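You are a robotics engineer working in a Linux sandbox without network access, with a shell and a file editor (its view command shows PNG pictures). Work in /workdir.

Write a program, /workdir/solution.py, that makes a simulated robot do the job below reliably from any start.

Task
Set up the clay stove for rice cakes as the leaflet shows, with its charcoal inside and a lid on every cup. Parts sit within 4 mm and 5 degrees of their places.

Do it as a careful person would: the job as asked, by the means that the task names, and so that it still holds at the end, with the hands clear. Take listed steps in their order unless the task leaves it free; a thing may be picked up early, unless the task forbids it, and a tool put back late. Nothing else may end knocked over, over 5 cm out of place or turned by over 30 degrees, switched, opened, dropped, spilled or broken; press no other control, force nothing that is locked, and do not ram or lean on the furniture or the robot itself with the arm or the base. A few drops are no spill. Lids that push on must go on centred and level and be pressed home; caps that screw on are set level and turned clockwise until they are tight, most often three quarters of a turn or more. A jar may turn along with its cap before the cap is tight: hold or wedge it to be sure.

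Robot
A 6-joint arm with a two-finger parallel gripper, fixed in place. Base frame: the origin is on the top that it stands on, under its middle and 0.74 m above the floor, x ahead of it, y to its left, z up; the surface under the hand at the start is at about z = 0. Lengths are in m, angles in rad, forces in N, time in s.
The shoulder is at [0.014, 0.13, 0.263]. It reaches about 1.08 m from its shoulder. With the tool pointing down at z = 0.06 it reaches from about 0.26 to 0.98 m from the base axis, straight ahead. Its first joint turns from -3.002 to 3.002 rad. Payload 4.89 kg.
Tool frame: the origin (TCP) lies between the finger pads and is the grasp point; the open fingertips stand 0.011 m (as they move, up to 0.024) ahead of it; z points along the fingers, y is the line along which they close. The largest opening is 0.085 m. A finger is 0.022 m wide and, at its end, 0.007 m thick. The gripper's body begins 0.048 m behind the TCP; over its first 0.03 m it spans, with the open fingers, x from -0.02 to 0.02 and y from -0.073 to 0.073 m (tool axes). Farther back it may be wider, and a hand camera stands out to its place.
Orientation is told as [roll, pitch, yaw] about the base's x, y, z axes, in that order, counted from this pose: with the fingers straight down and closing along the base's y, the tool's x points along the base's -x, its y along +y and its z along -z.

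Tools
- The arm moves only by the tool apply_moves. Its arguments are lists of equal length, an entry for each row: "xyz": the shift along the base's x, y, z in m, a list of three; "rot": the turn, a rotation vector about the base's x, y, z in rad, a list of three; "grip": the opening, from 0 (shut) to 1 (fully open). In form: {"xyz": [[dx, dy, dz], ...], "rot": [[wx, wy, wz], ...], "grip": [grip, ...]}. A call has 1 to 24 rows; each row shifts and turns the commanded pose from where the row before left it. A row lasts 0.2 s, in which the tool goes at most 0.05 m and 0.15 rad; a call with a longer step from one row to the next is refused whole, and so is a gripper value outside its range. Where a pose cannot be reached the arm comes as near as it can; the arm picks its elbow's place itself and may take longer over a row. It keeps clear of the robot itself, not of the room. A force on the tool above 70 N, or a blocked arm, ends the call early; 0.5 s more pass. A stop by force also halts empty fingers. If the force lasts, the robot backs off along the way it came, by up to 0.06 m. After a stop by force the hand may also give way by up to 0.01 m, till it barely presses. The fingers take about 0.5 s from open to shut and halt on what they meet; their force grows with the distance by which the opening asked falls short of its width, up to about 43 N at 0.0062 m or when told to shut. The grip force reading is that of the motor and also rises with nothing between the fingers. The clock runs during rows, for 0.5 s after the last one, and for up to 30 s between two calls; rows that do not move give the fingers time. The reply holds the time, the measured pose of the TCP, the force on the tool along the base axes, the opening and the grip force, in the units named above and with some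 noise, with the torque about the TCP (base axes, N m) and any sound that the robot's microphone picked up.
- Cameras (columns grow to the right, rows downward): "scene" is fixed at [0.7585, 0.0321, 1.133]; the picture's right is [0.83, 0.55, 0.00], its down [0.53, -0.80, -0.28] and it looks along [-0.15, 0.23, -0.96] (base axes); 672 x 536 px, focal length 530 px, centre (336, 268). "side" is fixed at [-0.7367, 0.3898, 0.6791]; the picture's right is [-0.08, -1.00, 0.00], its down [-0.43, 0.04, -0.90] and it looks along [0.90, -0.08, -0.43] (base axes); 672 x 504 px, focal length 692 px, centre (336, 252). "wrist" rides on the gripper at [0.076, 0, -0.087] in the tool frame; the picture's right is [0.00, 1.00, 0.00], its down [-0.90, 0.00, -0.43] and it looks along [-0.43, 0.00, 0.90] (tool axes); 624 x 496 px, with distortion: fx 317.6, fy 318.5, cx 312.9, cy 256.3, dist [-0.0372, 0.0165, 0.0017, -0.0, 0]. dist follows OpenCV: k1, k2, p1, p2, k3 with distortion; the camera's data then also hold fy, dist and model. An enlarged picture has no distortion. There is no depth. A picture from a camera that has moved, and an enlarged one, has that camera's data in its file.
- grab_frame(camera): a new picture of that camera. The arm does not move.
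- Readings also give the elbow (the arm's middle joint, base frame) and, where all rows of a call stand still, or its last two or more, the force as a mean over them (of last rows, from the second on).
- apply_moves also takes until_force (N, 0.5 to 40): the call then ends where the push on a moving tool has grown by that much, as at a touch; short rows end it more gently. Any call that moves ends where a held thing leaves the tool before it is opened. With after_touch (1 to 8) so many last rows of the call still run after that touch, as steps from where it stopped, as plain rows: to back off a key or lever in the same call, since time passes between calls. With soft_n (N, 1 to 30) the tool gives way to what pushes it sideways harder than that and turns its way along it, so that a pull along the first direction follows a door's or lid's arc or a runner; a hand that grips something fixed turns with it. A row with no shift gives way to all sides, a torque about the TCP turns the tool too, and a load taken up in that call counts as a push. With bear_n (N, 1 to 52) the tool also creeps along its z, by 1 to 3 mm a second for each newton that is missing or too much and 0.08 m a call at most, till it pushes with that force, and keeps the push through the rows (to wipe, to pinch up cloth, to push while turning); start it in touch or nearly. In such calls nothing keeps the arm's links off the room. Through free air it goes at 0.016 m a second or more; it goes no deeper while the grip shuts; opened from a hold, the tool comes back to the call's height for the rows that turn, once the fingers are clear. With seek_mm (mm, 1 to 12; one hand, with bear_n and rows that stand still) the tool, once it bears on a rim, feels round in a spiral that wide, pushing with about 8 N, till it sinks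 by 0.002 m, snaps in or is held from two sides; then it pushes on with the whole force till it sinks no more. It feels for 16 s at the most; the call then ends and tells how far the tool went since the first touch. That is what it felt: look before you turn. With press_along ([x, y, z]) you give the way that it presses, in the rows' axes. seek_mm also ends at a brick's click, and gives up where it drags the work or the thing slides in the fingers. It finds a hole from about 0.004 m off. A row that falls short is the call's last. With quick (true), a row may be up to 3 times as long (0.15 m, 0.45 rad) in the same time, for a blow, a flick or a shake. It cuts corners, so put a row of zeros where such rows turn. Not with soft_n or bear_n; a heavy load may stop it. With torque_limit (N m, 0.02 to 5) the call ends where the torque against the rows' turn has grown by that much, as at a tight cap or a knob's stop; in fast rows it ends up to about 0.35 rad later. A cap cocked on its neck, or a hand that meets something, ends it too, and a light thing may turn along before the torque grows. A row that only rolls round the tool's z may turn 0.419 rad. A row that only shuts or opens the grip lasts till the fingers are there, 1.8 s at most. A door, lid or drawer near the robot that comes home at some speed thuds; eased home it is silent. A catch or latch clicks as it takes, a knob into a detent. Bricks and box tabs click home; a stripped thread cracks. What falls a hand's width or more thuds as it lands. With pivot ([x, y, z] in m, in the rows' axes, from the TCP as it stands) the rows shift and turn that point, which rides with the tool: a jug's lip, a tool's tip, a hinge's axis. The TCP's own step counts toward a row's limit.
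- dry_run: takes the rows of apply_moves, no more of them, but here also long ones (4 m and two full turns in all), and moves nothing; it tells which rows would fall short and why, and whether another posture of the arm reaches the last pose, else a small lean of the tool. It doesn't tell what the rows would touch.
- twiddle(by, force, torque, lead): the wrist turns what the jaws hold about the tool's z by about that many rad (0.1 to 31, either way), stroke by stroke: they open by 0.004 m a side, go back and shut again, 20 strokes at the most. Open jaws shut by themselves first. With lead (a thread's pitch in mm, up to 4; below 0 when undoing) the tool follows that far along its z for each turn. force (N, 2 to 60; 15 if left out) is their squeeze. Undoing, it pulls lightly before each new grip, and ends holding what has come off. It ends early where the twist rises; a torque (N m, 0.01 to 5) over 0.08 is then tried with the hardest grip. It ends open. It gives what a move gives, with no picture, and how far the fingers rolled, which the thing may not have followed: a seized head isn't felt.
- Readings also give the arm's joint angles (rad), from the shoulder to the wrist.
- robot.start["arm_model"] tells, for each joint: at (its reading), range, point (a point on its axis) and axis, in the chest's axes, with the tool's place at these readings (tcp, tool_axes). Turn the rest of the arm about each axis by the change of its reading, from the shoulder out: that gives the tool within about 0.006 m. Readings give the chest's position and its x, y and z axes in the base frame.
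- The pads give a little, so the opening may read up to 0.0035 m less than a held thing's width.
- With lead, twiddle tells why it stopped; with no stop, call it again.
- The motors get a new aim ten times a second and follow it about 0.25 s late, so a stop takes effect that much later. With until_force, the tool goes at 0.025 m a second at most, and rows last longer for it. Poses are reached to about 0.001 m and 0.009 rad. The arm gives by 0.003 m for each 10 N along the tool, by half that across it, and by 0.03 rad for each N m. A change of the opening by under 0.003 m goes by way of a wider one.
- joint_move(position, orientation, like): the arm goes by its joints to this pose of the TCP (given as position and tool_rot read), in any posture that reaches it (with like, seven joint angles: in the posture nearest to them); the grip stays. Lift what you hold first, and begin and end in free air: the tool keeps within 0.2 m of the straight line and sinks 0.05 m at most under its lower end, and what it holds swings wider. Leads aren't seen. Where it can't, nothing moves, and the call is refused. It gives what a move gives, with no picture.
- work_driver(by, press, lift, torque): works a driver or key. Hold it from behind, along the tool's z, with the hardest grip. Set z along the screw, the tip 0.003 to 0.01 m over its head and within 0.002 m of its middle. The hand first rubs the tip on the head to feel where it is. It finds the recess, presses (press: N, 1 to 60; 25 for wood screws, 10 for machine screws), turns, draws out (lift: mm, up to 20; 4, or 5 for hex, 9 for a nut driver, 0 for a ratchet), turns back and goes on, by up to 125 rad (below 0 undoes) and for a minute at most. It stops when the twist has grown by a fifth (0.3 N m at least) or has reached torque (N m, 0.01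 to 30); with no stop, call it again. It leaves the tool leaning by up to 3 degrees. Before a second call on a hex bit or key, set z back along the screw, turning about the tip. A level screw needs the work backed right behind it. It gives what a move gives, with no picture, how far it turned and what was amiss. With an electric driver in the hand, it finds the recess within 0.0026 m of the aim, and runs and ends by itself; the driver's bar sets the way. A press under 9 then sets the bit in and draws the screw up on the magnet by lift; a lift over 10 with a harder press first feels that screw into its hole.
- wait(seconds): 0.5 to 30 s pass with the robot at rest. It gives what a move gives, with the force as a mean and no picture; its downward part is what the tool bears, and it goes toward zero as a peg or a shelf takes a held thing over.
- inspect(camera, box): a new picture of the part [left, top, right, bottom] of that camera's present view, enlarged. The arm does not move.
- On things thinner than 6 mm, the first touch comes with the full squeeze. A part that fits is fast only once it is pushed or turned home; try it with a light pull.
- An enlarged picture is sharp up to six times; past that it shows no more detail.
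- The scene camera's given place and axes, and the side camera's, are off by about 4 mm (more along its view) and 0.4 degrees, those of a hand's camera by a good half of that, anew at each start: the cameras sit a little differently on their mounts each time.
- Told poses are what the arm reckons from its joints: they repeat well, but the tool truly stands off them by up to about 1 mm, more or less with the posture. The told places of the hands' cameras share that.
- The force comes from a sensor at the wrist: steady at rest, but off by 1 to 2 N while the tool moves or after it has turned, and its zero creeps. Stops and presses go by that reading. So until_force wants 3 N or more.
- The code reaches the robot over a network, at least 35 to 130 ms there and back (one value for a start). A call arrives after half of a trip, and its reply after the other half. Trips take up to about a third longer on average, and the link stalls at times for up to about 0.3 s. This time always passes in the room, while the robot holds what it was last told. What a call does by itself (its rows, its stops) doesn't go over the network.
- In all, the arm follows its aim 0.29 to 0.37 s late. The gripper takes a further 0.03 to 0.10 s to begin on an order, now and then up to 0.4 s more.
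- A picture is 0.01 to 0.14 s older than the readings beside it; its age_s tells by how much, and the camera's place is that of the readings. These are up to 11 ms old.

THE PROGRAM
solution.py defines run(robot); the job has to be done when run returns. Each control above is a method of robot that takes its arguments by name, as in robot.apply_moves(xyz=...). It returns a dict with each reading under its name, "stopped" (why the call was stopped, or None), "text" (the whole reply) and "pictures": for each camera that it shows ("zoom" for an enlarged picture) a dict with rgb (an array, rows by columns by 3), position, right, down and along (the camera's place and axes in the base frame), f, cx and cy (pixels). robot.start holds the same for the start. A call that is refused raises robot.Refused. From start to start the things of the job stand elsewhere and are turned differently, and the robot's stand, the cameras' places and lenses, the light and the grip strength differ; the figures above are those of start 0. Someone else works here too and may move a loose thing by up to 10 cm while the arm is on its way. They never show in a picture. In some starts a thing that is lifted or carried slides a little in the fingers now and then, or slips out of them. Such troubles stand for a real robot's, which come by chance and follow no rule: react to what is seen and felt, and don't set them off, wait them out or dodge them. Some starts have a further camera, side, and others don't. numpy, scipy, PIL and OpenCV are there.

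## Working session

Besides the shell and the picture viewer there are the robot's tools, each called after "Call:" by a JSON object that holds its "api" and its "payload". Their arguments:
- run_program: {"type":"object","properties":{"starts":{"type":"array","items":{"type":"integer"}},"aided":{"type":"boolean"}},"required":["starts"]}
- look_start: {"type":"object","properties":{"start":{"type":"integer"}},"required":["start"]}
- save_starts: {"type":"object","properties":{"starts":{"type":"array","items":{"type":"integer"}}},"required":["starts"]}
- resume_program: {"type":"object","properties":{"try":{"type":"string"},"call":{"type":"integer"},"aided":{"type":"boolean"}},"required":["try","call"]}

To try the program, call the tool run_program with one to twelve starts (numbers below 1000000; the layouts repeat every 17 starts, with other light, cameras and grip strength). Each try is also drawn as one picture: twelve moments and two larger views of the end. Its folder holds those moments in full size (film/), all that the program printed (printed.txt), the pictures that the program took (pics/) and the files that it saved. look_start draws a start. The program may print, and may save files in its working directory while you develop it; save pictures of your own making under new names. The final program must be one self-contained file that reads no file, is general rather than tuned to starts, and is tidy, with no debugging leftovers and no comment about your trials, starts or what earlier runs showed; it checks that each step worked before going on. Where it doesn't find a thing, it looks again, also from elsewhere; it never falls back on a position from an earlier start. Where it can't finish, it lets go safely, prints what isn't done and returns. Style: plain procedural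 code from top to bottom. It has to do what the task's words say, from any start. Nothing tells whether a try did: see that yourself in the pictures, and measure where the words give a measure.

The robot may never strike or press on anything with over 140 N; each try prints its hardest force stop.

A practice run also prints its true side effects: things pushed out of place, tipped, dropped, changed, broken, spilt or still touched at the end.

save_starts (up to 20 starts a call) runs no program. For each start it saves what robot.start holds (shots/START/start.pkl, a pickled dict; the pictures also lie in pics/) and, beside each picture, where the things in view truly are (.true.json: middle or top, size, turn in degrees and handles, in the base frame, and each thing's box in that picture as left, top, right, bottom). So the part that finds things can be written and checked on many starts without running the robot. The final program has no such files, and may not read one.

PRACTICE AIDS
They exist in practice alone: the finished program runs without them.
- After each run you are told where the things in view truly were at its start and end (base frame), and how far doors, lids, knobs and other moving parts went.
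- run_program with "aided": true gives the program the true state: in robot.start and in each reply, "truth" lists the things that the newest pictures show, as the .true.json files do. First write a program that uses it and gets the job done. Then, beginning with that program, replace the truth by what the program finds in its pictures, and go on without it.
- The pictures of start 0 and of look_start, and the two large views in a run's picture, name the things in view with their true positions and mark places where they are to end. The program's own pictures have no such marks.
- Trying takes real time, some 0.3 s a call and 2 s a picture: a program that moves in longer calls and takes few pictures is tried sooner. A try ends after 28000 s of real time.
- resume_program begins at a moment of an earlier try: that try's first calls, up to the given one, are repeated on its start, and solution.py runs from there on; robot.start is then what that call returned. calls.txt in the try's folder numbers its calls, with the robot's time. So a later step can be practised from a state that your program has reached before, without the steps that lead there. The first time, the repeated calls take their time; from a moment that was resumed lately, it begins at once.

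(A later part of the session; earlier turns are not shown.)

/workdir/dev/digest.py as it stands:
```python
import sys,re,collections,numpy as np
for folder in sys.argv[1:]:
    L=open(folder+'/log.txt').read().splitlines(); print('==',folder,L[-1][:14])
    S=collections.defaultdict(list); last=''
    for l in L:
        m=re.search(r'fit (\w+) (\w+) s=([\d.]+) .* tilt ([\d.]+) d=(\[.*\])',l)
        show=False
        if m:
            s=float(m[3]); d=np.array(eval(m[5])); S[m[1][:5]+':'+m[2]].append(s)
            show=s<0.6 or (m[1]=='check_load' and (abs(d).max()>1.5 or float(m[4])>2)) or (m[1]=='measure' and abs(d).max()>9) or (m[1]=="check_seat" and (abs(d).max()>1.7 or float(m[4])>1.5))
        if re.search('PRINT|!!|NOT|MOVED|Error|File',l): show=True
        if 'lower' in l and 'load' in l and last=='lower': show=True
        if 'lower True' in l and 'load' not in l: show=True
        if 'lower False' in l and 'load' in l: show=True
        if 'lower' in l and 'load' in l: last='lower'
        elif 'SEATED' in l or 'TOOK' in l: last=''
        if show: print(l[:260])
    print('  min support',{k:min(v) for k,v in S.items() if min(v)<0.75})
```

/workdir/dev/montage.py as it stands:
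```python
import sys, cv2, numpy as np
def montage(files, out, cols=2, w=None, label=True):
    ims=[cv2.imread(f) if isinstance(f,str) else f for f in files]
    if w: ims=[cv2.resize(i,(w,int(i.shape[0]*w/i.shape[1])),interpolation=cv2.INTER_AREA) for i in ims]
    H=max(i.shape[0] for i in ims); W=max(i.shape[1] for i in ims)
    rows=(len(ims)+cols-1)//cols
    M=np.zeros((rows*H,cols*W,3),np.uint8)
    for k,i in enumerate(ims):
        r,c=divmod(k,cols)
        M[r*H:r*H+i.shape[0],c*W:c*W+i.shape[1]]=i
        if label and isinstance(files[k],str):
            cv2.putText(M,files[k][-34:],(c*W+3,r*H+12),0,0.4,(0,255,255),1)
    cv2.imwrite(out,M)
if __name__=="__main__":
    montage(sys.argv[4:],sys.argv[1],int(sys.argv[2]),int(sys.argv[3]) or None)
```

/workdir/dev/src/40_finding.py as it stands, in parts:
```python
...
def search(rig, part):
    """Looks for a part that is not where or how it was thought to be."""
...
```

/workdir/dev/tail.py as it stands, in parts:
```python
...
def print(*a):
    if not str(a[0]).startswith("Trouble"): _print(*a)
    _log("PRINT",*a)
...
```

View /workdir/runs/015_start30/film.png

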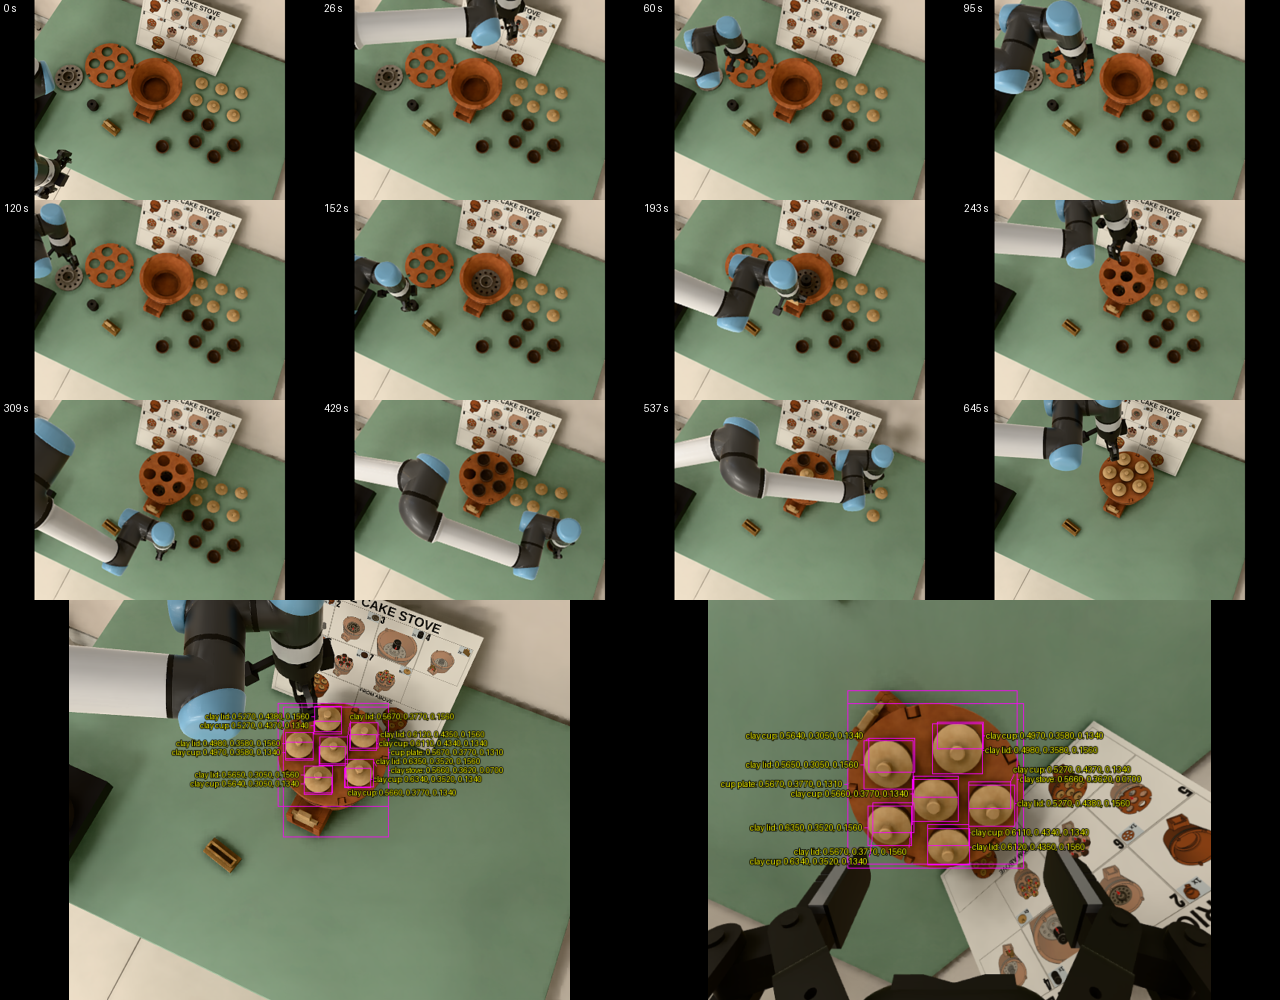

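```bash
cd /workdir; python3 - <<'E'
s=open('dev/digest.py').read()
s=s.replace("if 'lower' in l and 'load' in l and last=='lower'","if 'lower True' in l and 'load' in l and last=='lower'").replace("        if 'lower False' in l and 'load' in l: show=True\n","").replace("if 'lower' in l and 'load' in l: last","if 'lower True' in l and 'load' in l: last").replace("abs(d).max()>1.7 or float(m[4])>1.5","abs(d).max()>2.3 or float(m[4])>2").replace("abs(d).max()>1.5 or float(m[4])>2)) or (m[1]=='measure'","abs(d).max()>5 or float(m[4])>5)) or (m[1]=='measure'").replace("l[:260]","l[:150]")
open('dev/digest.py','w').write(s)
E
awk -F'[[ ]' '$2>=128 && $2<=175' runs/015_start30/log.txt | cut -c1-210; echo; awk -F'[[ ]' '$2>=105 && $2<=147' runs/015_start34/log.txt | cut -c1-170
```

```text
[130 205.7]   fit check_seat DOOR_SEAT s=1.00 [561.5, 245.0, 12.0] yaw -2.1 tilt 1.6 d=[-0.3, 1.9, -0.0]
[130 205.7] SEATED the door [-0.3, 1.9, -0.0] yaw 0.1 tilt 1.6
[133 214.4]   lower False [310.4, 356.8, 79.9] ypr [72.7, 0.0, -0.1]  F[-0.4, 0.3, 0.0] gap 0.0417 ff 0.1
[135 214.4]   fit measure PLATE s=0.96 [276.6, 367.6, -0.0] yaw 72.6 tilt 0.0 d=[0.2, -0.0, -0.0]
[137 218.7]   lower False [310.6, 357.1, 25.1] ypr [72.7, 0.0, -0.2]  F[0.2, -0.1, 0.3] gap 0.0417 ff 0.0
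[138 218.7]   fit measure PLATE s=0.96 [276.5, 367.5, -0.0] yaw 72.6 tilt 0.0 d=[-0.1, -0.1, -0.0]
[139 220.3] TOOK plate  [310.9, 356.9, 25.5] ypr [72.7, -0.0, -0.0] F[0.6, -0.5, -0.2] gap 0.024 ff 38.5
[141 225.6] PRINT Trouble with the cup plate: the plate has slipped out.
[162 257.6]   ANY [568.0, 377.0, 120.0] 0.07 [0.9, 0.92, 0.9, 0.91, 0.9, 0.92, 0.9, 0.92, 0.9, 0.9, 0.92, 0.9, 0.9, 0.92]
[162 257.6]   fit anyhow PLATE s=0.92 [567.3, 376.9, 125.0] yaw -2.4 tilt 0.3 d=[-0.2, -0.3, 5.0]
[166 281.6]   lower False [577.2, 374.5, 295.3] ypr [-14.7, 0.1, -0.1]  F[0.1, 0.4, -0.1] gap 0.0852 ff 0.1
[170 287.0]   fit measure_top STOVE_COVERED s=0.97 [567.7, 377.0, 0.2] yaw -2.4 tilt 0.0 d=[0.1, -0.3, 0.2]
[173 293.2]   lower False [562.0, 227.5, 150.9] ypr [87.8, 0.3, -0.1]  F[-0.4, -0.5, 0.0] gap 0.0852 ff 0.1
[174 293.2]   fit measure_mouth STOVE_MOUTH s=0.95 [566.7, 377.2, 0.0] yaw -2.1 tilt 0.0 d=[-0.9, 0.3, 0.0]

[105 164.8]   lower False [462.4, 136.0, 80.7] ypr [52.6, -6.8, 0.0]  F[0.2, -0.2, -0.2] gap 0.0445 ff 0.0
[106 164.8]   fit measure DOOR_IN_HOLDER s=0.78 [463.2, 137.1, 7.7] yaw 142.4 tilt 0.0 d=[-0.1, 0.2, -0.3]
[107 166.6] TOOK door  [462.2, 135.4, 80.8] ypr [52.5, -6.9, -0.0] F[-0.3, -0.1, -0.6] gap 0.03 ff 25.7
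[109 166.6] !! apply_moves [0.4622, 0.1356, 0.2201] [0.4, -0.6, -0.5] ['stopped in row 9: the held thing left the tool; the commanded pose is now the measured one']
[109 169.3] PRINT Trouble with the door: stopped in row 9: the held thing left the tool; the commanded pose is now the measured one.
[117 181.7]   lower False [444.6, 159.4, 214.3] ypr [-56.0, -12.0, -0.1]  F[0.3, -0.4, 0.2] gap 0.0848 ff 0.0
[121 188.3]   lower False [432.1, 123.9, 214.8] ypr [18.2, -12.0, 0.0]  F[0.4, -1.1, 0.9] gap 0.0848 ff 0.1
[125 194.7]   lower False [463.6, 102.3, 214.5] ypr [92.9, -12.1, 0.0]  F[-0.1, -0.2, 0.6] gap 0.0848 ff 0.1
[126 194.7]   ANY [462.0, 134.0, 0.0] 0.03 [0.83, 0.83, 0.62, 0.62, 0.6, 0.83, 0.83, 0.39, 0.83, 0.64, 0.62, 0.43, 0.51, 0.47]
[126 194.7]   fit anyhow DOOR s=0.83 [464.3, 137.6, 7.7] yaw -38.5 tilt 1.1 d=[2.3, 3.6, 7.7]
[132 217.2]   fit measure_top STOVE_RIM s=0.81 [526.9, 353.5, -0.5] yaw 1.8 tilt 0.0 d=[-0.1, -0.2, -0.5]
[135 224.3]   lower False [531.9, 203.6, 150.1] ypr [92.0, 0.0, 0.1]  F[-0.3, 0.1, 0.5] gap 0.0848 ff 0.0
[136 224.3]   fit measure_mouth STOVE_MOUTH s=0.91 [527.2, 353.8, 0.0] yaw 1.8 tilt 0.0 d=[0.3, 0.3, 0.0]
[139 229.3]   lower False [535.2, 359.6, 166.3] ypr [37.1, 0.1, -0.1]  F[0.6, -0.1, 0.1] gap 0.0848 ff 0.0
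[140 229.3]   fit check_seat CHARCOAL_SEAT s=0.81 [527.4, 353.7, 60.4] yaw 2.1 tilt 0.2 d=[0.4, 0.3, 0.6]
[140 229.3] SEATED the charcoal [0.4, 0.3, 0.6] yaw -0.0 tilt 0.2
[143 235.1]   lower False [457.3, 128.4, 135.1] ypr [51.3, -8.2, 0.3]  F[-0.8, -0.2, 1.8] gap 0.0448 ff 0.1
[145 235.1]   fit measure DOOR s=0.96 [464.8, 138.4, 9.4] yaw -38.3 tilt 3.2 d=[0.5, 0.8, 1.7]
[146 239.5]   lower False [461.4, 133.6, 82.8] ypr [51.3, -8.2, 0.3]  F[1.0, -0.1, -0.4] gap 0.0448 ff 0.1
[147 240.8] TOOK door  [461.5, 133.5, 82.0] ypr [51.4, -8.2, 0.2] F[0.7, 0.2, -0.5] gap 0.03 ff 25.8
```

```bash
cd /workdir; python3 - <<'E'
import pickle,numpy as np,glob,re
for f in sorted(glob.glob('runs/0*/calls.pkl')):
    try: C=pickle.load(open(f,'rb'))
    except Exception as e: continue
    for i,(n,k,r) in enumerate(C):
        if 'left the tool' in (r.get('stopped') or ''):
            print('==',f,i+1)
            j=i
            while not (C[j][0]=='apply_moves' and C[j][1]['grip'][0]==0 and len(C[j][1]['grip'])==2 and np.abs(C[j][1]['xyz']).max()==0): j-=1
            for n,k,r in C[j:i+1]:
                if n=='apply_moves': print('   ',len(k['xyz']),np.round(np.sum(k['xyz'],0)*1000),r['clock'],r['position'],r['finger_gap'],(r['stopped'] or '')[:18],re.findall('heard.*',r['text'])[:1])
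            row=int(re.search(r'row (\d+)',r['stopped'])[1]); print('   rows',np.round(np.cumsum(k['xyz'],0)[max(0,row-4):row]*1000).tolist())
E
```

```text
== runs/010_start12/calls.pkl 142
    2 [0. 0. 0.] 212.1 [0.7123, 0.2351, 0.0365] 0.0573  []
    18 [-170.  -11.  154.] 214.5 [0.7068, 0.2354, 0.157] 0.0 stopped in row 10: []
   rows [[-2.0, 0.0, 116.0], [-9.0, 0.0, 129.0], [-19.0, 0.0, 149.0], [-43.0, -0.0, 155.0]]
== runs/010_start13/calls.pkl 54
    2 [0. 0. 0.] 85.7 [0.1329, 0.2345, 0.0322] 0.058  []
    5 [ 0.  0. 82.] 88.0 [0.1323, 0.234, 0.1141] 0.0 stopped in row 5:  []
   rows [[0.0, 0.0, 29.0], [0.0, 0.0, 53.0], [0.0, 0.0, 73.0], [0.0, 0.0, 82.0]]
== runs/010_start16/calls.pkl 186
    2 [0. 0. 0.] 278.1 [0.8054, 0.2733, 0.0349] 0.0559  []
    19 [-239.   86.  154.] 281.6 [0.6444, 0.3425, 0.1955] 0.0 stopped in row 14: ['heard: thud']
   rows [[-127.0, 59.0, 157.0], [-155.0, 67.0, 161.0], [-182.0, 75.0, 162.0], [-205.0, 80.0, 162.0]]
== runs/015_start12/calls.pkl 159
    2 [0. 0. 0.] 246.6 [0.7135, 0.2348, 0.035] 0.0573  []
    17 [-169.  -11.  161.] 249.0 [0.7129, 0.2351, 0.1899] 0.0 stopped in row 9:  []
   rows [[0.0, 0.0, 136.0], [0.0, 0.0, 154.0], [0.0, 0.0, 161.0], [-6.0, 0.0, 161.0]]
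== runs/015_start34/calls.pkl 109
    2 [0. 0. 0.] 166.6 [0.4621, 0.1351, 0.081] 0.03  []
    19 [ 69.  82. 148.] 169.3 [0.4622, 0.1356, 0.2201] 0.0 stopped in row 9:  []
   rows [[0.0, 0.0, 125.0], [0.0, 0.0, 141.0], [0.0, 0.0, 148.0], [2.0, 2.0, 148.0]]
```

```bash
cd /workdir; python3 - <<'E'
import pickle,numpy as np,glob,re
C=pickle.load(open('runs/015_start30/calls.pkl','rb'))
for n,k,r in C[138:143]:
    print(n,len(k['xyz']),np.round(np.sum(k['xyz'],0)*1000),r['clock'],r['position'],r['finger_gap'],r['finger_force'],r['ft_force'],r['stopped'],re.findall('heard.*',r['text'])[:1])
E
```

```text
apply_moves 2 [0. 0. 0.] 220.3 [0.3105, 0.3569, 0.0251] 0.024 38.5 [0.6, -0.5, -0.2] None []Traceback (most recent call last):
  File "<stdin>", line 4, in <module>
KeyError: 'clock'
```

```bash
cd /workdir; python3 - <<'E'
import pickle,numpy as np,glob,re
C=pickle.load(open('runs/015_start30/calls.pkl','rb'))
for n,k,r in C[138:144]:
  if n=='apply_moves':
    print(n,len(k['xyz']),np.round(np.sum(k['xyz'],0)*1000),r['clock'],r['position'],r['finger_gap'],r['finger_force'],r['ft_force'],r['stopped'],re.findall('heard.*',r['text'])[:1])
  else: print(n)
print(np.round(np.cumsum(C[140][1]['xyz'],0)*1000)); print(C[140][2]['text'])
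E
awk -F'[[ ]' '$2>=175 && $2<=195' runs/015_start30/log.txt | cut -c1-170
```

```text
apply_moves 2 [0. 0. 0.] 220.3 [0.3105, 0.3569, 0.0251] 0.024 38.5 [0.6, -0.5, -0.2] None []
dry_run
apply_moves 22 [290.   8. 158.] 225.6 [0.601, 0.3653, 0.1839] 0.0015 9.1 [-0.9, -0.3, -0.3] None []
apply_moves 2 [0. 0. 0.] 226.9 [0.6013, 0.3652, 0.1827] 0.042 0.1 [0.2, -0.2, -0.3] None []
apply_moves 3 [-0.  0. 40.] 228.2 [0.601, 0.3649, 0.2228] 0.042 0.0 [-0.1, 0.1, -0.6] None []
dry_run
[[  0.   0.   7.]
 [  0.   0.  24.]
 [  0.   0.  49.]
 [  0.   0.  78.]
 [  0.   0. 106.]
 [  0.   0. 131.]
 [  0.   0. 149.]
 [  0.   0. 156.]
 [  4.   1. 156.]
 [ 16.   5. 156.]
 [ 33.  10. 156.]
 [ 56.  15. 156.]
 [ 83.  20. 156.]
 [113.  23. 156.]
 [144.  25. 156.]
 [176.  24. 156.]
 [206.  22. 157.]
 [233.  19. 157.]
 [256.  15. 157.]
 [274.  12. 157.]
 [286.   9. 158.]
 [290.   8. 158.]]
clock: 225.6
position: [0.601, 0.3653, 0.1839]
tool_rot: [0.0, 0.0, 1.223]
ft_force: [-0.9, -0.3, -0.3]
ft_torque: [0.03, -0.09, -0.02]
finger_gap: 0.0015
finger_force: 9.1
joint angles: [0.387, 0.508, 0.0, 1.621, 2.129, 1.571, -0.836]
elbow: [0.249, 0.085, 0.6339]
joints allow a turn about the tool's z of: [3.84, -2.094]
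chest position: [-0.0, -0.0001, 0.263]
chest axes: [[1.0, 0.0, 0.0], [0.0, 1.0, 0.0], [0.0, 0.0, 1.0]]
[177 297.1]   fit check_seat PLATE_RIM s=0.98 [567.5, 377.1, 125.0] yaw -2.4 tilt 0.2 d=[-0.2, 0.1, 0.0]
[177 297.1] SEATED the cup plate [-0.2, 0.1, 0.0] yaw 0.0 tilt 0.2
[180 304.7]   lower False [666.4, 116.0, 88.8] ypr [9.9, -0.2, -0.1]  F[0.3, -0.2, 0.3] gap 0.0692 ff 0.0
[182 304.7]   fit measure CUP s=1.00 [666.1, 114.5, -0.5] yaw 0.0 tilt 0.0 d=[0.1, -1.5, -0.5]
[184 308.7]   lower False [666.1, 114.8, 34.2] ypr [9.9, 0.0, -0.1]  F[-0.2, 0.3, 0.1] gap 0.0692 ff 0.1
[185 308.7]   fit measure CUP s=0.98 [666.2, 114.8, -0.4] yaw 0.0 tilt 0.0 d=[0.1, 0.3, -0.4]
[186 310.8] TOOK cup  [666.1, 114.5, 34.7] ypr [10.0, 0.0, -0.0] F[0.0, 0.1, -0.1] gap 0.0559 ff 38.7
[189 316.6]   lower False [567.2, 376.6, 188.3] ypr [9.9, 0.0, -0.1] load at [567.2, 376.6, 153.9] yaw -0.0 tilt 0.0 F[0.1, 0.0, -0.4] gap 0.0559 ff 39.1
[190 316.6]   fit check_load CUP s=0.88 [566.9, 376.6, 154.1] yaw -0.0 tilt 0.4 d=[-0.3, 0.1, -0.0]
[190 316.6]   held [-0.3, 0.2, -34.4] yaw -9.9 tilt 0.5 F[0.1, 0.0, -0.4] gap 0.0559 ff 39.1
[192 320.5]   lower True [567.4, 376.5, 156.7] ypr [9.9, 0.0, -0.1] load at [567.1, 376.6, 122.3] yaw 0.0 tilt 0.4 F[0.0, 0.3, 1.0] gap 0.0559 ff 38.4
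[195 323.1]   fit check_seat CUP_SEAT s=0.98 [567.0, 376.7, 121.7] yaw -2.4 tilt 0.2 d=[-0.5, -0.4, -0.1]
[195 323.1] SEATED cup 1 [-0.5, -0.4, -0.1] yaw 0.0 tilt 0.2
```

```bash
cd /workdir; for r in runs/01[345]_*; do grep -A1 " ANY " $r/log.txt | grep -v '^--' | paste - - | sed "s/\[[0-9]* [0-9.]*\] *fit anyhow//; s/ d=.*//; s/\.0\([], ]\)/\1/g; s/0\.\([0-9][0-9]*\)\([],]\)/.\1\2/g; s/, /,/g" | sed "s|^|${r#runs/} |" | cut -c1-190; done; cat dev/stage.py
```

```text
013_start3 [93 149.3]   ANY [600,5,0] 0.03 [.94,.94,.95,.51,.53,.95,.53,.51,.5,.5,.51,.53,.51,.51]	 CHARCOAL s=0.95 [618.4,14.3,21.6] yaw -69.8 tilt 90.3
013_start3 [152 254.4]   ANY [555,20,0] 0.03 [.96,.96,.96,.73,.96,.9,.96,.96,.96,.73,.84,.56,.77,.54]	 DOOR s=0.96 [547.9,45.8,4.8] yaw 19.2 tilt 88.4
013_start3 [221 378.8]   ANY [699,23,0] 0.03 [.99,.99,.99,.99,.99,.99,.99,.99,.99,.99,.99,.99,.99,.99]	 CUP s=0.99 [696.8,21.3,.1] yaw -130 tilt 0.7
013_start3 [280 472.3]   ANY [672,152,0] 0.03 [.66,.66,.66,.62,.67,.65,.64,.63,.67,.64,.66,.61,.65,.6]	 LID s=0.67 [673.5,156.6,26.4] yaw 9.5 tilt 134.1
013_start3 [341 581.4]   ANY [312,410,0] 0.03 [.68,.69,.64,.68,.65,.66,.66,.68,.67,.68,.65,.66,.67,.66]	 LID s=0.69 [313.5,399.9,25.9] yaw -37.4 tilt 133.1
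013_start8 [105 174.6]   ANY [15,332,0] 0.03 [.94,.94,.93,.94,.94,.94,.52,.95,.53,.51,.49,.93,.49,.51]	 CHARCOAL s=0.95 [-3.5,343.5,22.3] yaw 70.7 tilt 90.0
013_start8 [168 285]   ANY [615,17,0] 0.03 [.88,.88,.88,.73,.74,.7,.88,.73,.88,.46,.73,.88,.47,.47]	 DOOR s=0.88 [614,-13.6,4.4] yaw 149.5 tilt 88.5
013_start8 [240 409.6]   ANY [591,-40,0] 0.03 [.98,.98,.98,.98,.98,.98,.98,.98,.98,.98,.98,.98,.98,.98]	 CUP s=0.98 [589.6,-41.3,-0] yaw 140 tilt 0.5
013_start8 [299 505.6]   ANY [654,104,0] 0.03 [.65,.64,.65,.66,.66,.66,.63,.65,.66,.65,.65,.64,.63,.65]	 LID s=0.66 [656.7,109.2,25.1] yaw 89.2 tilt 133.1
013_start8 [368 631.6]   ANY [663,86,0] 0.03 [.69,.7,.68,.68,.7,.68,.68,.68,.69,.7,.69,.68,.68,.66]	 LID s=0.70 [658.4,78.8,25.6] yaw -53.1 tilt 133.5
014_start12 [105 152]   ANY [9,338,0] 0.03 [.98,.99,.99,.99,.99,.99,.99,.99,.98,.99,.98,.99,.99,.83]	 GRATE s=0.99 [9,338.2,-0] yaw 133 tilt 0.1
014_start2 [89 146.5]   ANY [544,277,48] 0.07 [.99,.81,.83,.99,.84,.99,.81,.83,.82,.81,.99,.81,.82,.99]	 GRATE s=0.99 [554.4,274.4,61.7] yaw 77.5 tilt 14.3
014_start2 [153 27.6]   ANY [429,176,0] 0.03 [.9,.91,.9,.89,.9,.89,.9,.9,.91,.9,.9,.9,.89,.91]	 CHARCOAL s=0.91 [441.7,198.4,21.5] yaw 143.2 tilt 90.3
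014_start2 [229 427.2]   ANY [420,155,0] 0.03 [.93,.92,.92,.72,.79,.72,.93,.71,.72,.92,.54,.69,.61,.73]	 DOOR s=0.93 [424.8,184.3,7.9] yaw 5 tilt 89.5
014_start2 [333 62.6]   ANY [621,149,0] 0.03 [.94,.92,.94,.9,.94,.9,.94,.93,.92,.93,.94,.9,.93,.94]	 CUP s=0.94 [619.3,147.8,.9] yaw -120 tilt 2.0
014_start2 [441 795.7]   ANY [546,284,132] 0.03 [.71,.69,.69,.69,.71,.7,.69,.68,.69,.69,.71,.6,.7,.71]	 LID s=0.71 [544.5,276.6,161.3] yaw -60 tilt 151.3
014_start2 [508 924.8]   ANY [306,338,0] 0.07 [.76,.76,.79,.81,.8,.78,.77,.82,.78,.77,.76,.8,.76,.81]	 LID s=0.82 [307.2,334.4,3.1] yaw -19.9 tilt 174.2
014_start2 [619 1104.9]   ANY [540,275,132] 0.03 [.35,.32,.32,.32,.31,.31,.3,.31,.32,.31,.31,.32,.34,.31]	 CUP s=0.35 [552.2,28.4,151.1] yaw -111.6 tilt 151.7
014_start2 [629 113.5]   ANY [474,257,132] 0.03 [.37,.35,.3,.37,.37,.33,.35,.38,.34,.34,.31,.27,.35,.28]	 CUP s=0.38 [483.9,261.3,15.3] yaw -88.4 tilt 149.7
014_start2 [639 1156]   ANY [504,329,132] 0.03 [.24,.22,.24,.26,.32,.29,.28,.24,.26,.28,.28,.28,.33,.29]	 CUP s=0.33 [509.6,336.6,147.9] yaw 11.1 tilt 163.5
014_start2 [655 1188.5]   ANY [545,276,132] 0.07 [1,1,1,1,1,1,1,1,1,1,1,1,1,1]	 CUP s=1.00 [539.9,203.5,122.4] yaw -110 tilt 0.7
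014_start2 [666 1213.7]   ANY [545,276,0] 0.07 [.64,.64,.44,.49,.45,.46,.45,.47,.44,.44,.65,.51,.65,.44]	 CUP s=0.65 [544.3,275.1,5.9] yaw -49.8 tilt 6.3
014_start3 [79 132.2]   ANY [549,383,48] 0.03 [.92,.92,.92,.92,.92,.92,.54,.93,.92,.93,.92,.92,.92,.92]	 GRATE s=0.93 [533.3,369.4,61.2] yaw 117.7 tilt 14.0
014_start3 [137 238.7]   ANY [495,389,58] 0.03 [.84,.84,.85,.85,.85,.84,.84,.84,.85,.85,.85,.85,.85,.85]	 CHARCOAL s=0.85 [496.9,416.5,7.5] yaw 164.2 tilt 32.4
014_start3 [204 358.4]   ANY [543,392,58] 0.03 [.47,.37,.26,.37,.38,.3,.38,.38,.36,.26,.27,.32,.3,.25]	 DOOR s=0.47 [537.3,391.8,100] yaw -16 tilt 146.5
014_start3 [218 391.6]   ANY [801,482,0] 0.03 [.32,.31,.33,.33,.34,.32,.33,.28,.32,.32,.3,.32,.33,.32]	 DOOR s=0.34 [783.2,502.9,6] yaw -111.4 tilt 101.5
014_start3 [232 429.7]   ANY [696,458,0] 0.03 [.46,.35,.19,.25,.23,.34,.34,.22,.27,.26,.3,.23,.29,.28]	 DOOR s=0.46 [717.2,496.3,54] yaw 57 tilt 106.1
014_start3 [248 471.2]   ANY [708,377,0] 0.03 [.29,.19,.29,.24,.29,.26,.26,.26,.29,.29,.24,.28,.25,.24]	 DOOR s=0.29 [695.1,41.6,-10] yaw 24.3 tilt 74.3
014_start3 [265 506.1]   ANY [546,377,58] 0.03 [.44,.46,.33,.48,.45,.45,.37,.38,.49,.34,.47,.36,.4,.38]	 DOOR s=0.49 [524.6,392,103.2] yaw -40.1 tilt 125.0
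014_start3 [279 545.5]   ANY [789,383,0] 0.03 [.31,.28,.3,.28,.3,.3,.31,.28,.3,.29,.27,.29,.29,.28]	 DOOR s=0.31 [785.3,359.6,2.7] yaw 122.4 tilt 98.5
014_start3 [289 57.2]   ANY [524,364,58] 0.07 [.51,.46,.42,.46,.43,.47,.46,.41,.41,.38,.42,.45,.42,.47]	 DOOR s=0.51 [519.9,392.7,109.3] yaw 141.3 tilt 133.6
014_start3 [304 607.8]   ANY [544,385,0] 0.07 [.38,.36,.34,.38,.37,.36,.36,.4,.42,.35,.32,.34,.29,.34]	 DOOR s=0.42 [522.1,341.1,55.7] yaw 47 tilt 149.2
014_start3 [319 65.3]   ANY [456,116,0] 0.03 [.66,.66,.6,.66,.66,.67,.67,.6,.51,.61,.62,.66,.51,.53]	 DOOR s=0.67 [47.8,125.5,57.1] yaw 18.4 tilt 178.7
014_start3 [336 695.2]   ANY [441,122,0] 0.03 [.64,.6,.62,.62,.51,.6,.6,.53,.63,.61,.61,.45,.64,.57]	 DOOR s=0.64 [468.2,126.7,57.8] yaw -162.3 tilt 178.0
014_start3 [349 728.4]   ANY [879,383,0] 0.03 [.32,.34,.32,.34,.33,.33,.33,.31,.31,.31,.22,.33,.33,.34]	 DOOR s=0.34 [889,402.8,5.9] yaw 27.2 tilt 100.6
014_start3 [358 746.9]   ANY [897,470,0] 0.03 [.38,.36,.39,.42,.38,.38,.41,.43,.4,.39,.41,.42,.39,.4]	 DOOR s=0.43 [915.3,463.9,2.5] yaw 162 tilt 94.9
014_start3 [372 787.1]   ANY [702,473,0] 0.03 [.43,.41,.2,.33,.26,.3,.41,.19,.32,.24,.25,.3,.4,.45]	 DOOR s=0.45 [717.7,502.7,47.9] yaw 69.3 tilt 99.1
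014_start3 [386 828]   ANY [498,134,0] 0.03 [.64,.51,.58,.49,.59,.55,.62,.58,.59,.59,.48,.6,.54,.54]	 DOOR s=0.64 [479.1,13.1,54.7] yaw 14.8 tilt 169.7
014_start3 [399 864.1]   ANY [699,362,0] 0.03 [.28,.24,.26,.27,.27,.24,.27,.29,.29,.27,.29,.27,.26,.27]	 DOOR s=0.29 [721.2,351.6,5.7] yaw -157.9 tilt 98.1
014_start3 [409 889.5]   ANY [894,365,0] 0.03 [.3,.17,.3,.31,.31,.31,.22,.32,.19,.24,.3,.31,.31,.31]	 DOOR s=0.32 [872.1,364.3,7.8] yaw 112.7 tilt 101.0
014_start3 [422 927.6]   ANY [480,125,0] 0.03 [.51,.62,.61,.6,.57,.55,.59,.53,.55,.55,.6,.56,.62,.61]	 DOOR s=0.62 [476.1,128.9,53.1] yaw -158.8 tilt 173.0
014_start3 [436 965.8]   ANY [798,356,0] 0.03 [.28,.19,.27,.2,.25,.29,.26,.26,.29,.28,.26,.24,.3,.25]	 DOOR s=0.30 [821.7,348.5,4.9] yaw -161.3 tilt 96.9
014_start3 [450 1003.2]   ANY [804,371,0] 0.03 [.27,.24,.25,.28,.28,.27,.27,.26,.26,.25,.25,.26,.27,.27]	 DOOR s=0.28 [794.1,40.3,5.8] yaw 38.1 tilt 105.4
014_start3 [461 1028.2]   ANY [915,476,0] 0.03 [.42,.38,.37,.34,.37,.44,.43,.43,.39,.35,.4,.35,.39,.4]	 DOOR s=0.44 [911.3,462.4,7.3] yaw 157.5 tilt 98.4
014_start3 [472 1054.2]   ANY [810,467,0] 0.03 [.32,.32,.31,.31,.3,.32,.32,.36,.34,.33,.33,.31,.29,.33]	 DOOR s=0.36 [822.4,464.2,1.7] yaw -159.3 tilt 95.0
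014_start3 [507 1118]   ANY [540,392,58] 0.03 [.44,.42,.25,.26,.33,.35,.4,.32,.36,.32,.31,.25,.25,.27]	 DOOR s=0.44 [538,391.6,10.8] yaw -17.5 tilt 146.9
014_start3 [521 1151.3]   ANY [804,482,0] 0.03 [.31,.33,.32,.33,.34,.34,.32,.34,.32,.33,.33,.34,.32,.29]	 DOOR s=0.34 [795.6,464.2,5.5] yaw 150.6 tilt 100.6
014_start3 [535 1192]   ANY [696,458,0] 0.03 [.36,.44,.27,.35,.27,.25,.22,.28,.3,.3,.21,.28,.28,.29]	 DOOR s=0.44 [716.8,496.1,54.3] yaw 53.3 tilt 108.1
014_start3 [551 1235.6]   ANY [708,377,0] 0.03 [.25,.25,.28,.26,.17,.25,.29,.24,.26,.28,.24,.26,.26,.26]	 DOOR s=0.29 [719.9,351.1,5.2] yaw -160.5 tilt 98.0
014_start3 [568 1271.6]   ANY [546,374,58] 0.03 [.46,.49,.47,.5,.4,.33,.33,.5,.4,.41,.33,.39,.41,.47]	 DOOR s=0.50 [511.8,394.6,104.5] yaw 116.2 tilt 112.5
014_start3 [582 1311.5]   ANY [789,383,0] 0.03 [.29,.29,.3,.3,.26,.28,.27,.29,.26,.28,.28,.29,.28,.26]	 DOOR s=0.30 [785.9,392.7,5.6] yaw 58.7 tilt 102.9
014_start3 [592 1336.3]   ANY [524,365,58] 0.07 [.49,.45,.48,.38,.46,.45,.38,.47,.35,.46,.48,.44,.4,.45]	 DOOR s=0.49 [519.4,392.3,11.2] yaw 141.4 tilt 133.7
014_start3 [607 1374.3]   ANY [544,385,0] 0.07 [.37,.4,.36,.29,.4,.32,.36,.35,.3,.32,.33,.36,.29,.33]	 DOOR s=0.40 [55.6,384.4,56.4] yaw -102.3 tilt 155.0
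014_start3 [622 1416.9]   ANY [456,116,0] 0.03 [.63,.63,.63,.63,.62,.5,.64,.61,.6,.44,.63,.56,.59,.65]	 DOOR s=0.65 [471.4,125.7,56.5] yaw 17 tilt 175.6
014_start3 [639 1463.7]   ANY [441,122,0] 0.03 [.59,.62,.61,.61,.51,.6,.63,.61,.62,.56,.61,.56,.47,.58]	 DOOR s=0.63 [469.4,126.3,47.6] yaw -161.4 tilt 172.9
014_start3 [655 1505.5]   ANY [789,473,0] 0.03 [.35,.35,.28,.31,.31,.33,.32,.32,.3,.31,.32,.29,.3,.28]	 DOOR s=0.35 [824.4,464.8,6.4] yaw -155.5 tilt 99.7
014_start3 [666 1533.6]   ANY [879,383,0] 0.03 [.33,.33,.31,.34,.3,.3,.33,.31,.3,.33,.33,.3,.32,.2]	 DOOR s=0.34 [873.4,362.7,4.3] yaw 116 tilt 98.8
014_start3 [675 1551.9]   ANY [897,470,0] 0.03 [.4,.41,.41,.39,.4,.4,.39,.42,.37,.38,.38,.42,.44,.44]	 DOOR s=0.44 [910,52.6,-.7] yaw 36.4 tilt 101.2
014_start3 [689 1592.1]   ANY [702,473,0] 0.03 [.47,.27,.26,.27,.31,.41,.34,.27,.26,.26,.4,.39,.4,.31]	 DOOR s=0.47 [713.8,504.6,43.9] yaw 51.6 tilt 107.6
014_start3 [703 1632.9]   ANY [498,134,0] 0.03 [.61,.57,.61,.51,.56,.6,.59,.54,.51,.6,.6,.53,.57,.49]	 DOOR s=0.61 [481.4,13.5,54.9] yaw 16.4 tilt 173.8
014_start3 [716 1669.1]   ANY [699,362,0] 0.03 [.26,.26,.27,.28,.24,.27,.26,.28,.26,.26,.27,.27,.26,.29]	 DOOR s=0.29 [682,392,5.1] yaw -113.6 tilt 106.3
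014_start3 [726 1694.2]   ANY [894,368,0] 0.03 [.25,.33,.34,.22,.35,.3,.3,.24,.34,.32,.3,.32,.25,.32]	 DOOR s=0.35 [874.4,389.5,6.1] yaw 67.4 tilt 103.4
014_start3 [739 1731.5]   ANY [474,122,0] 0.03 [.62,.51,.54,.6,.63,.5,.6,.6,.57,.56,.58,.59,.59,.6]	 DOOR s=0.63 [475.5,127.1,56.3] yaw 19 tilt 177.8
014_start8 [97 172.9]   ANY [570,344,57] 0.03 [.94,.93,.93,.93,.94,.94,.94,.93,.93,.94,.94,.94,.93,.93]	 CHARCOAL s=0.94 [563.1,350,67.3] yaw -131 tilt 23.7
015_start12 [176 271.9]   ANY [693,251,0] 0.03 [.96,.96,.96,.96,.96,.94,.94,.94,.94,.96,.96,.96,.96,.94]	 CUP s=0.96 [689.8,253,.2] yaw 90 tilt 0.4
015_start30 [162 257.6]   ANY [568,377,120] 0.07 [.9,.92,.9,.91,.9,.92,.9,.92,.9,.9,.92,.9,.9,.92]	 PLATE s=0.92 [567.3,376.9,125] yaw -2.4 tilt 0.3
015_start34 [126 194.7]   ANY [462,134,0] 0.03 [.83,.83,.62,.62,.6,.83,.83,.39,.83,.64,.62,.43,.51,.47]	 DOOR s=0.83 [464.3,137.6,7.7] yaw -38.5 tilt 1.1

# ======================= development only: set parts gently down in awkward places, to practise fetching them
_install=install; _places=make_places; _ug=usual_grasps; _fg=fallen_grasps; _PLAN={}
def make_places(): p=_places(); return p[:7]+p[10:12]
def _lay(rig,part,want,at):
    global usual_grasps,fallen_grasps
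    def slant(h): return lean_of(inverse(part.pose)@h)/DEG
    if part.kind!="door" and want>30:
        usual_grasps=lambda p:[(0,h) for c,h in _ug(p) if slant(h)>36 and want==88]
        fallen_grasps=lambda p:[(-slant(h)/3,h) for c,h in _fg(p) if slant(h)<62]
    try: take(rig,part)
    finally: usual_grasps,fallen_grasps=_ug,_fg
    lift_clear(rig); options=[]
    spots=[(c,np.append(xy,0)) for c,xy in free_spots(rig,max(0.05,size_of(part)))] if at is None else [(0,carried(rig.stove,np.array(at)*MM))]
    for turn,tip in product(range(-180,180,15),range(-78,79,3)):
        hand=frame((0,0,0),yaw_of(rig.aim@FINGERS_DOWN)+turn*DEG,tip*DEG)@FINGERS_DOWN; pose=hand@rig.held
        foot=np.append(middle_of(part,pose)[:2],points_of(part,pose)[:,2].min())
        options+=[(c+20*abs(tilt_of(pose)-want*DEG)+abs(turn)/120,frame(p-foot)@hand) for c,p in spots]
    hand=choose(rig,options,rig.grip.opening,lambda h:raised(h,0.025)); travel(rig,raised(hand,0.025)); feel(rig,raised(hand,-0.004),4,slow=0.008); let_go(rig)
    _log("PRINT LAID",part.kind,_d(part.pose)); part.pose=raised(part.pose,0.02); search(rig,part); raise Trouble("laid aside")
def install(rig,place):
    if not _PLAN: _PLAN.update(_PLANS[int(np.argmin([abs(rig.robot.start["truth"][0]["centre"][1]-y) for y in _KEYS]))],done=1)
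    if place.name in _PLAN:
        _lay(rig,min([p for p in rig.parts if p.kind==place.kind and not p.placed],key=lambda p:bearing(rig,p.pose[:3,3])[0]),*_PLAN.pop(place.name))
    _install(rig,place)
_KEYS=(0.349,0.334,0.279,0.261)
_PLANS=[
 {"the grate":(0,(25,10,95)),"the charcoal":(60,(-20,20,76)),"the door":(25,(20,20,106)),"the cup plate":(0,(15,10,140)),"cup 1":(0,(0,-72,128)),"cup 3":(0,(25,30,136)),"lid 1":(0,(-40,40,137)),"lid 2":(0,(8,-66,146))},
 {"the charcoal":(0,(45,0,70)),"the door":(40,(0,-140,54)),"the cup plate":(0,(0,0,131)),"cup 1":(140,(-20,60,138)),"cup 2":(0,(10,-64,134)),"lid 1":(110,(-50,50,140))},
 {"the grate":(0,None),"the door":(50,None),"the cup plate":(0,None),"cup 1":(140,(0,-300,25)),"lid 1":(0,(0,-72,144))},
 {"the grate":(20,(90,0,140)),"the charcoal":(88,(-130,-90,0)),"the door":(60,(-110,-130,0)),"cup 1":(0,(85,-125,0)),"lid 1":(120,(0,0,147))},
]
```

```bash
cd /workdir; python3 dev/montage.py /tmp/a.png 1 1500 runs/014_start3/f204_anyhow_DOOR.jpg runs/014_start3/f265_anyhow_DOOR.jpg runs/013_start3/f280_anyhow_LID.jpg
```

```text
(no output)
```

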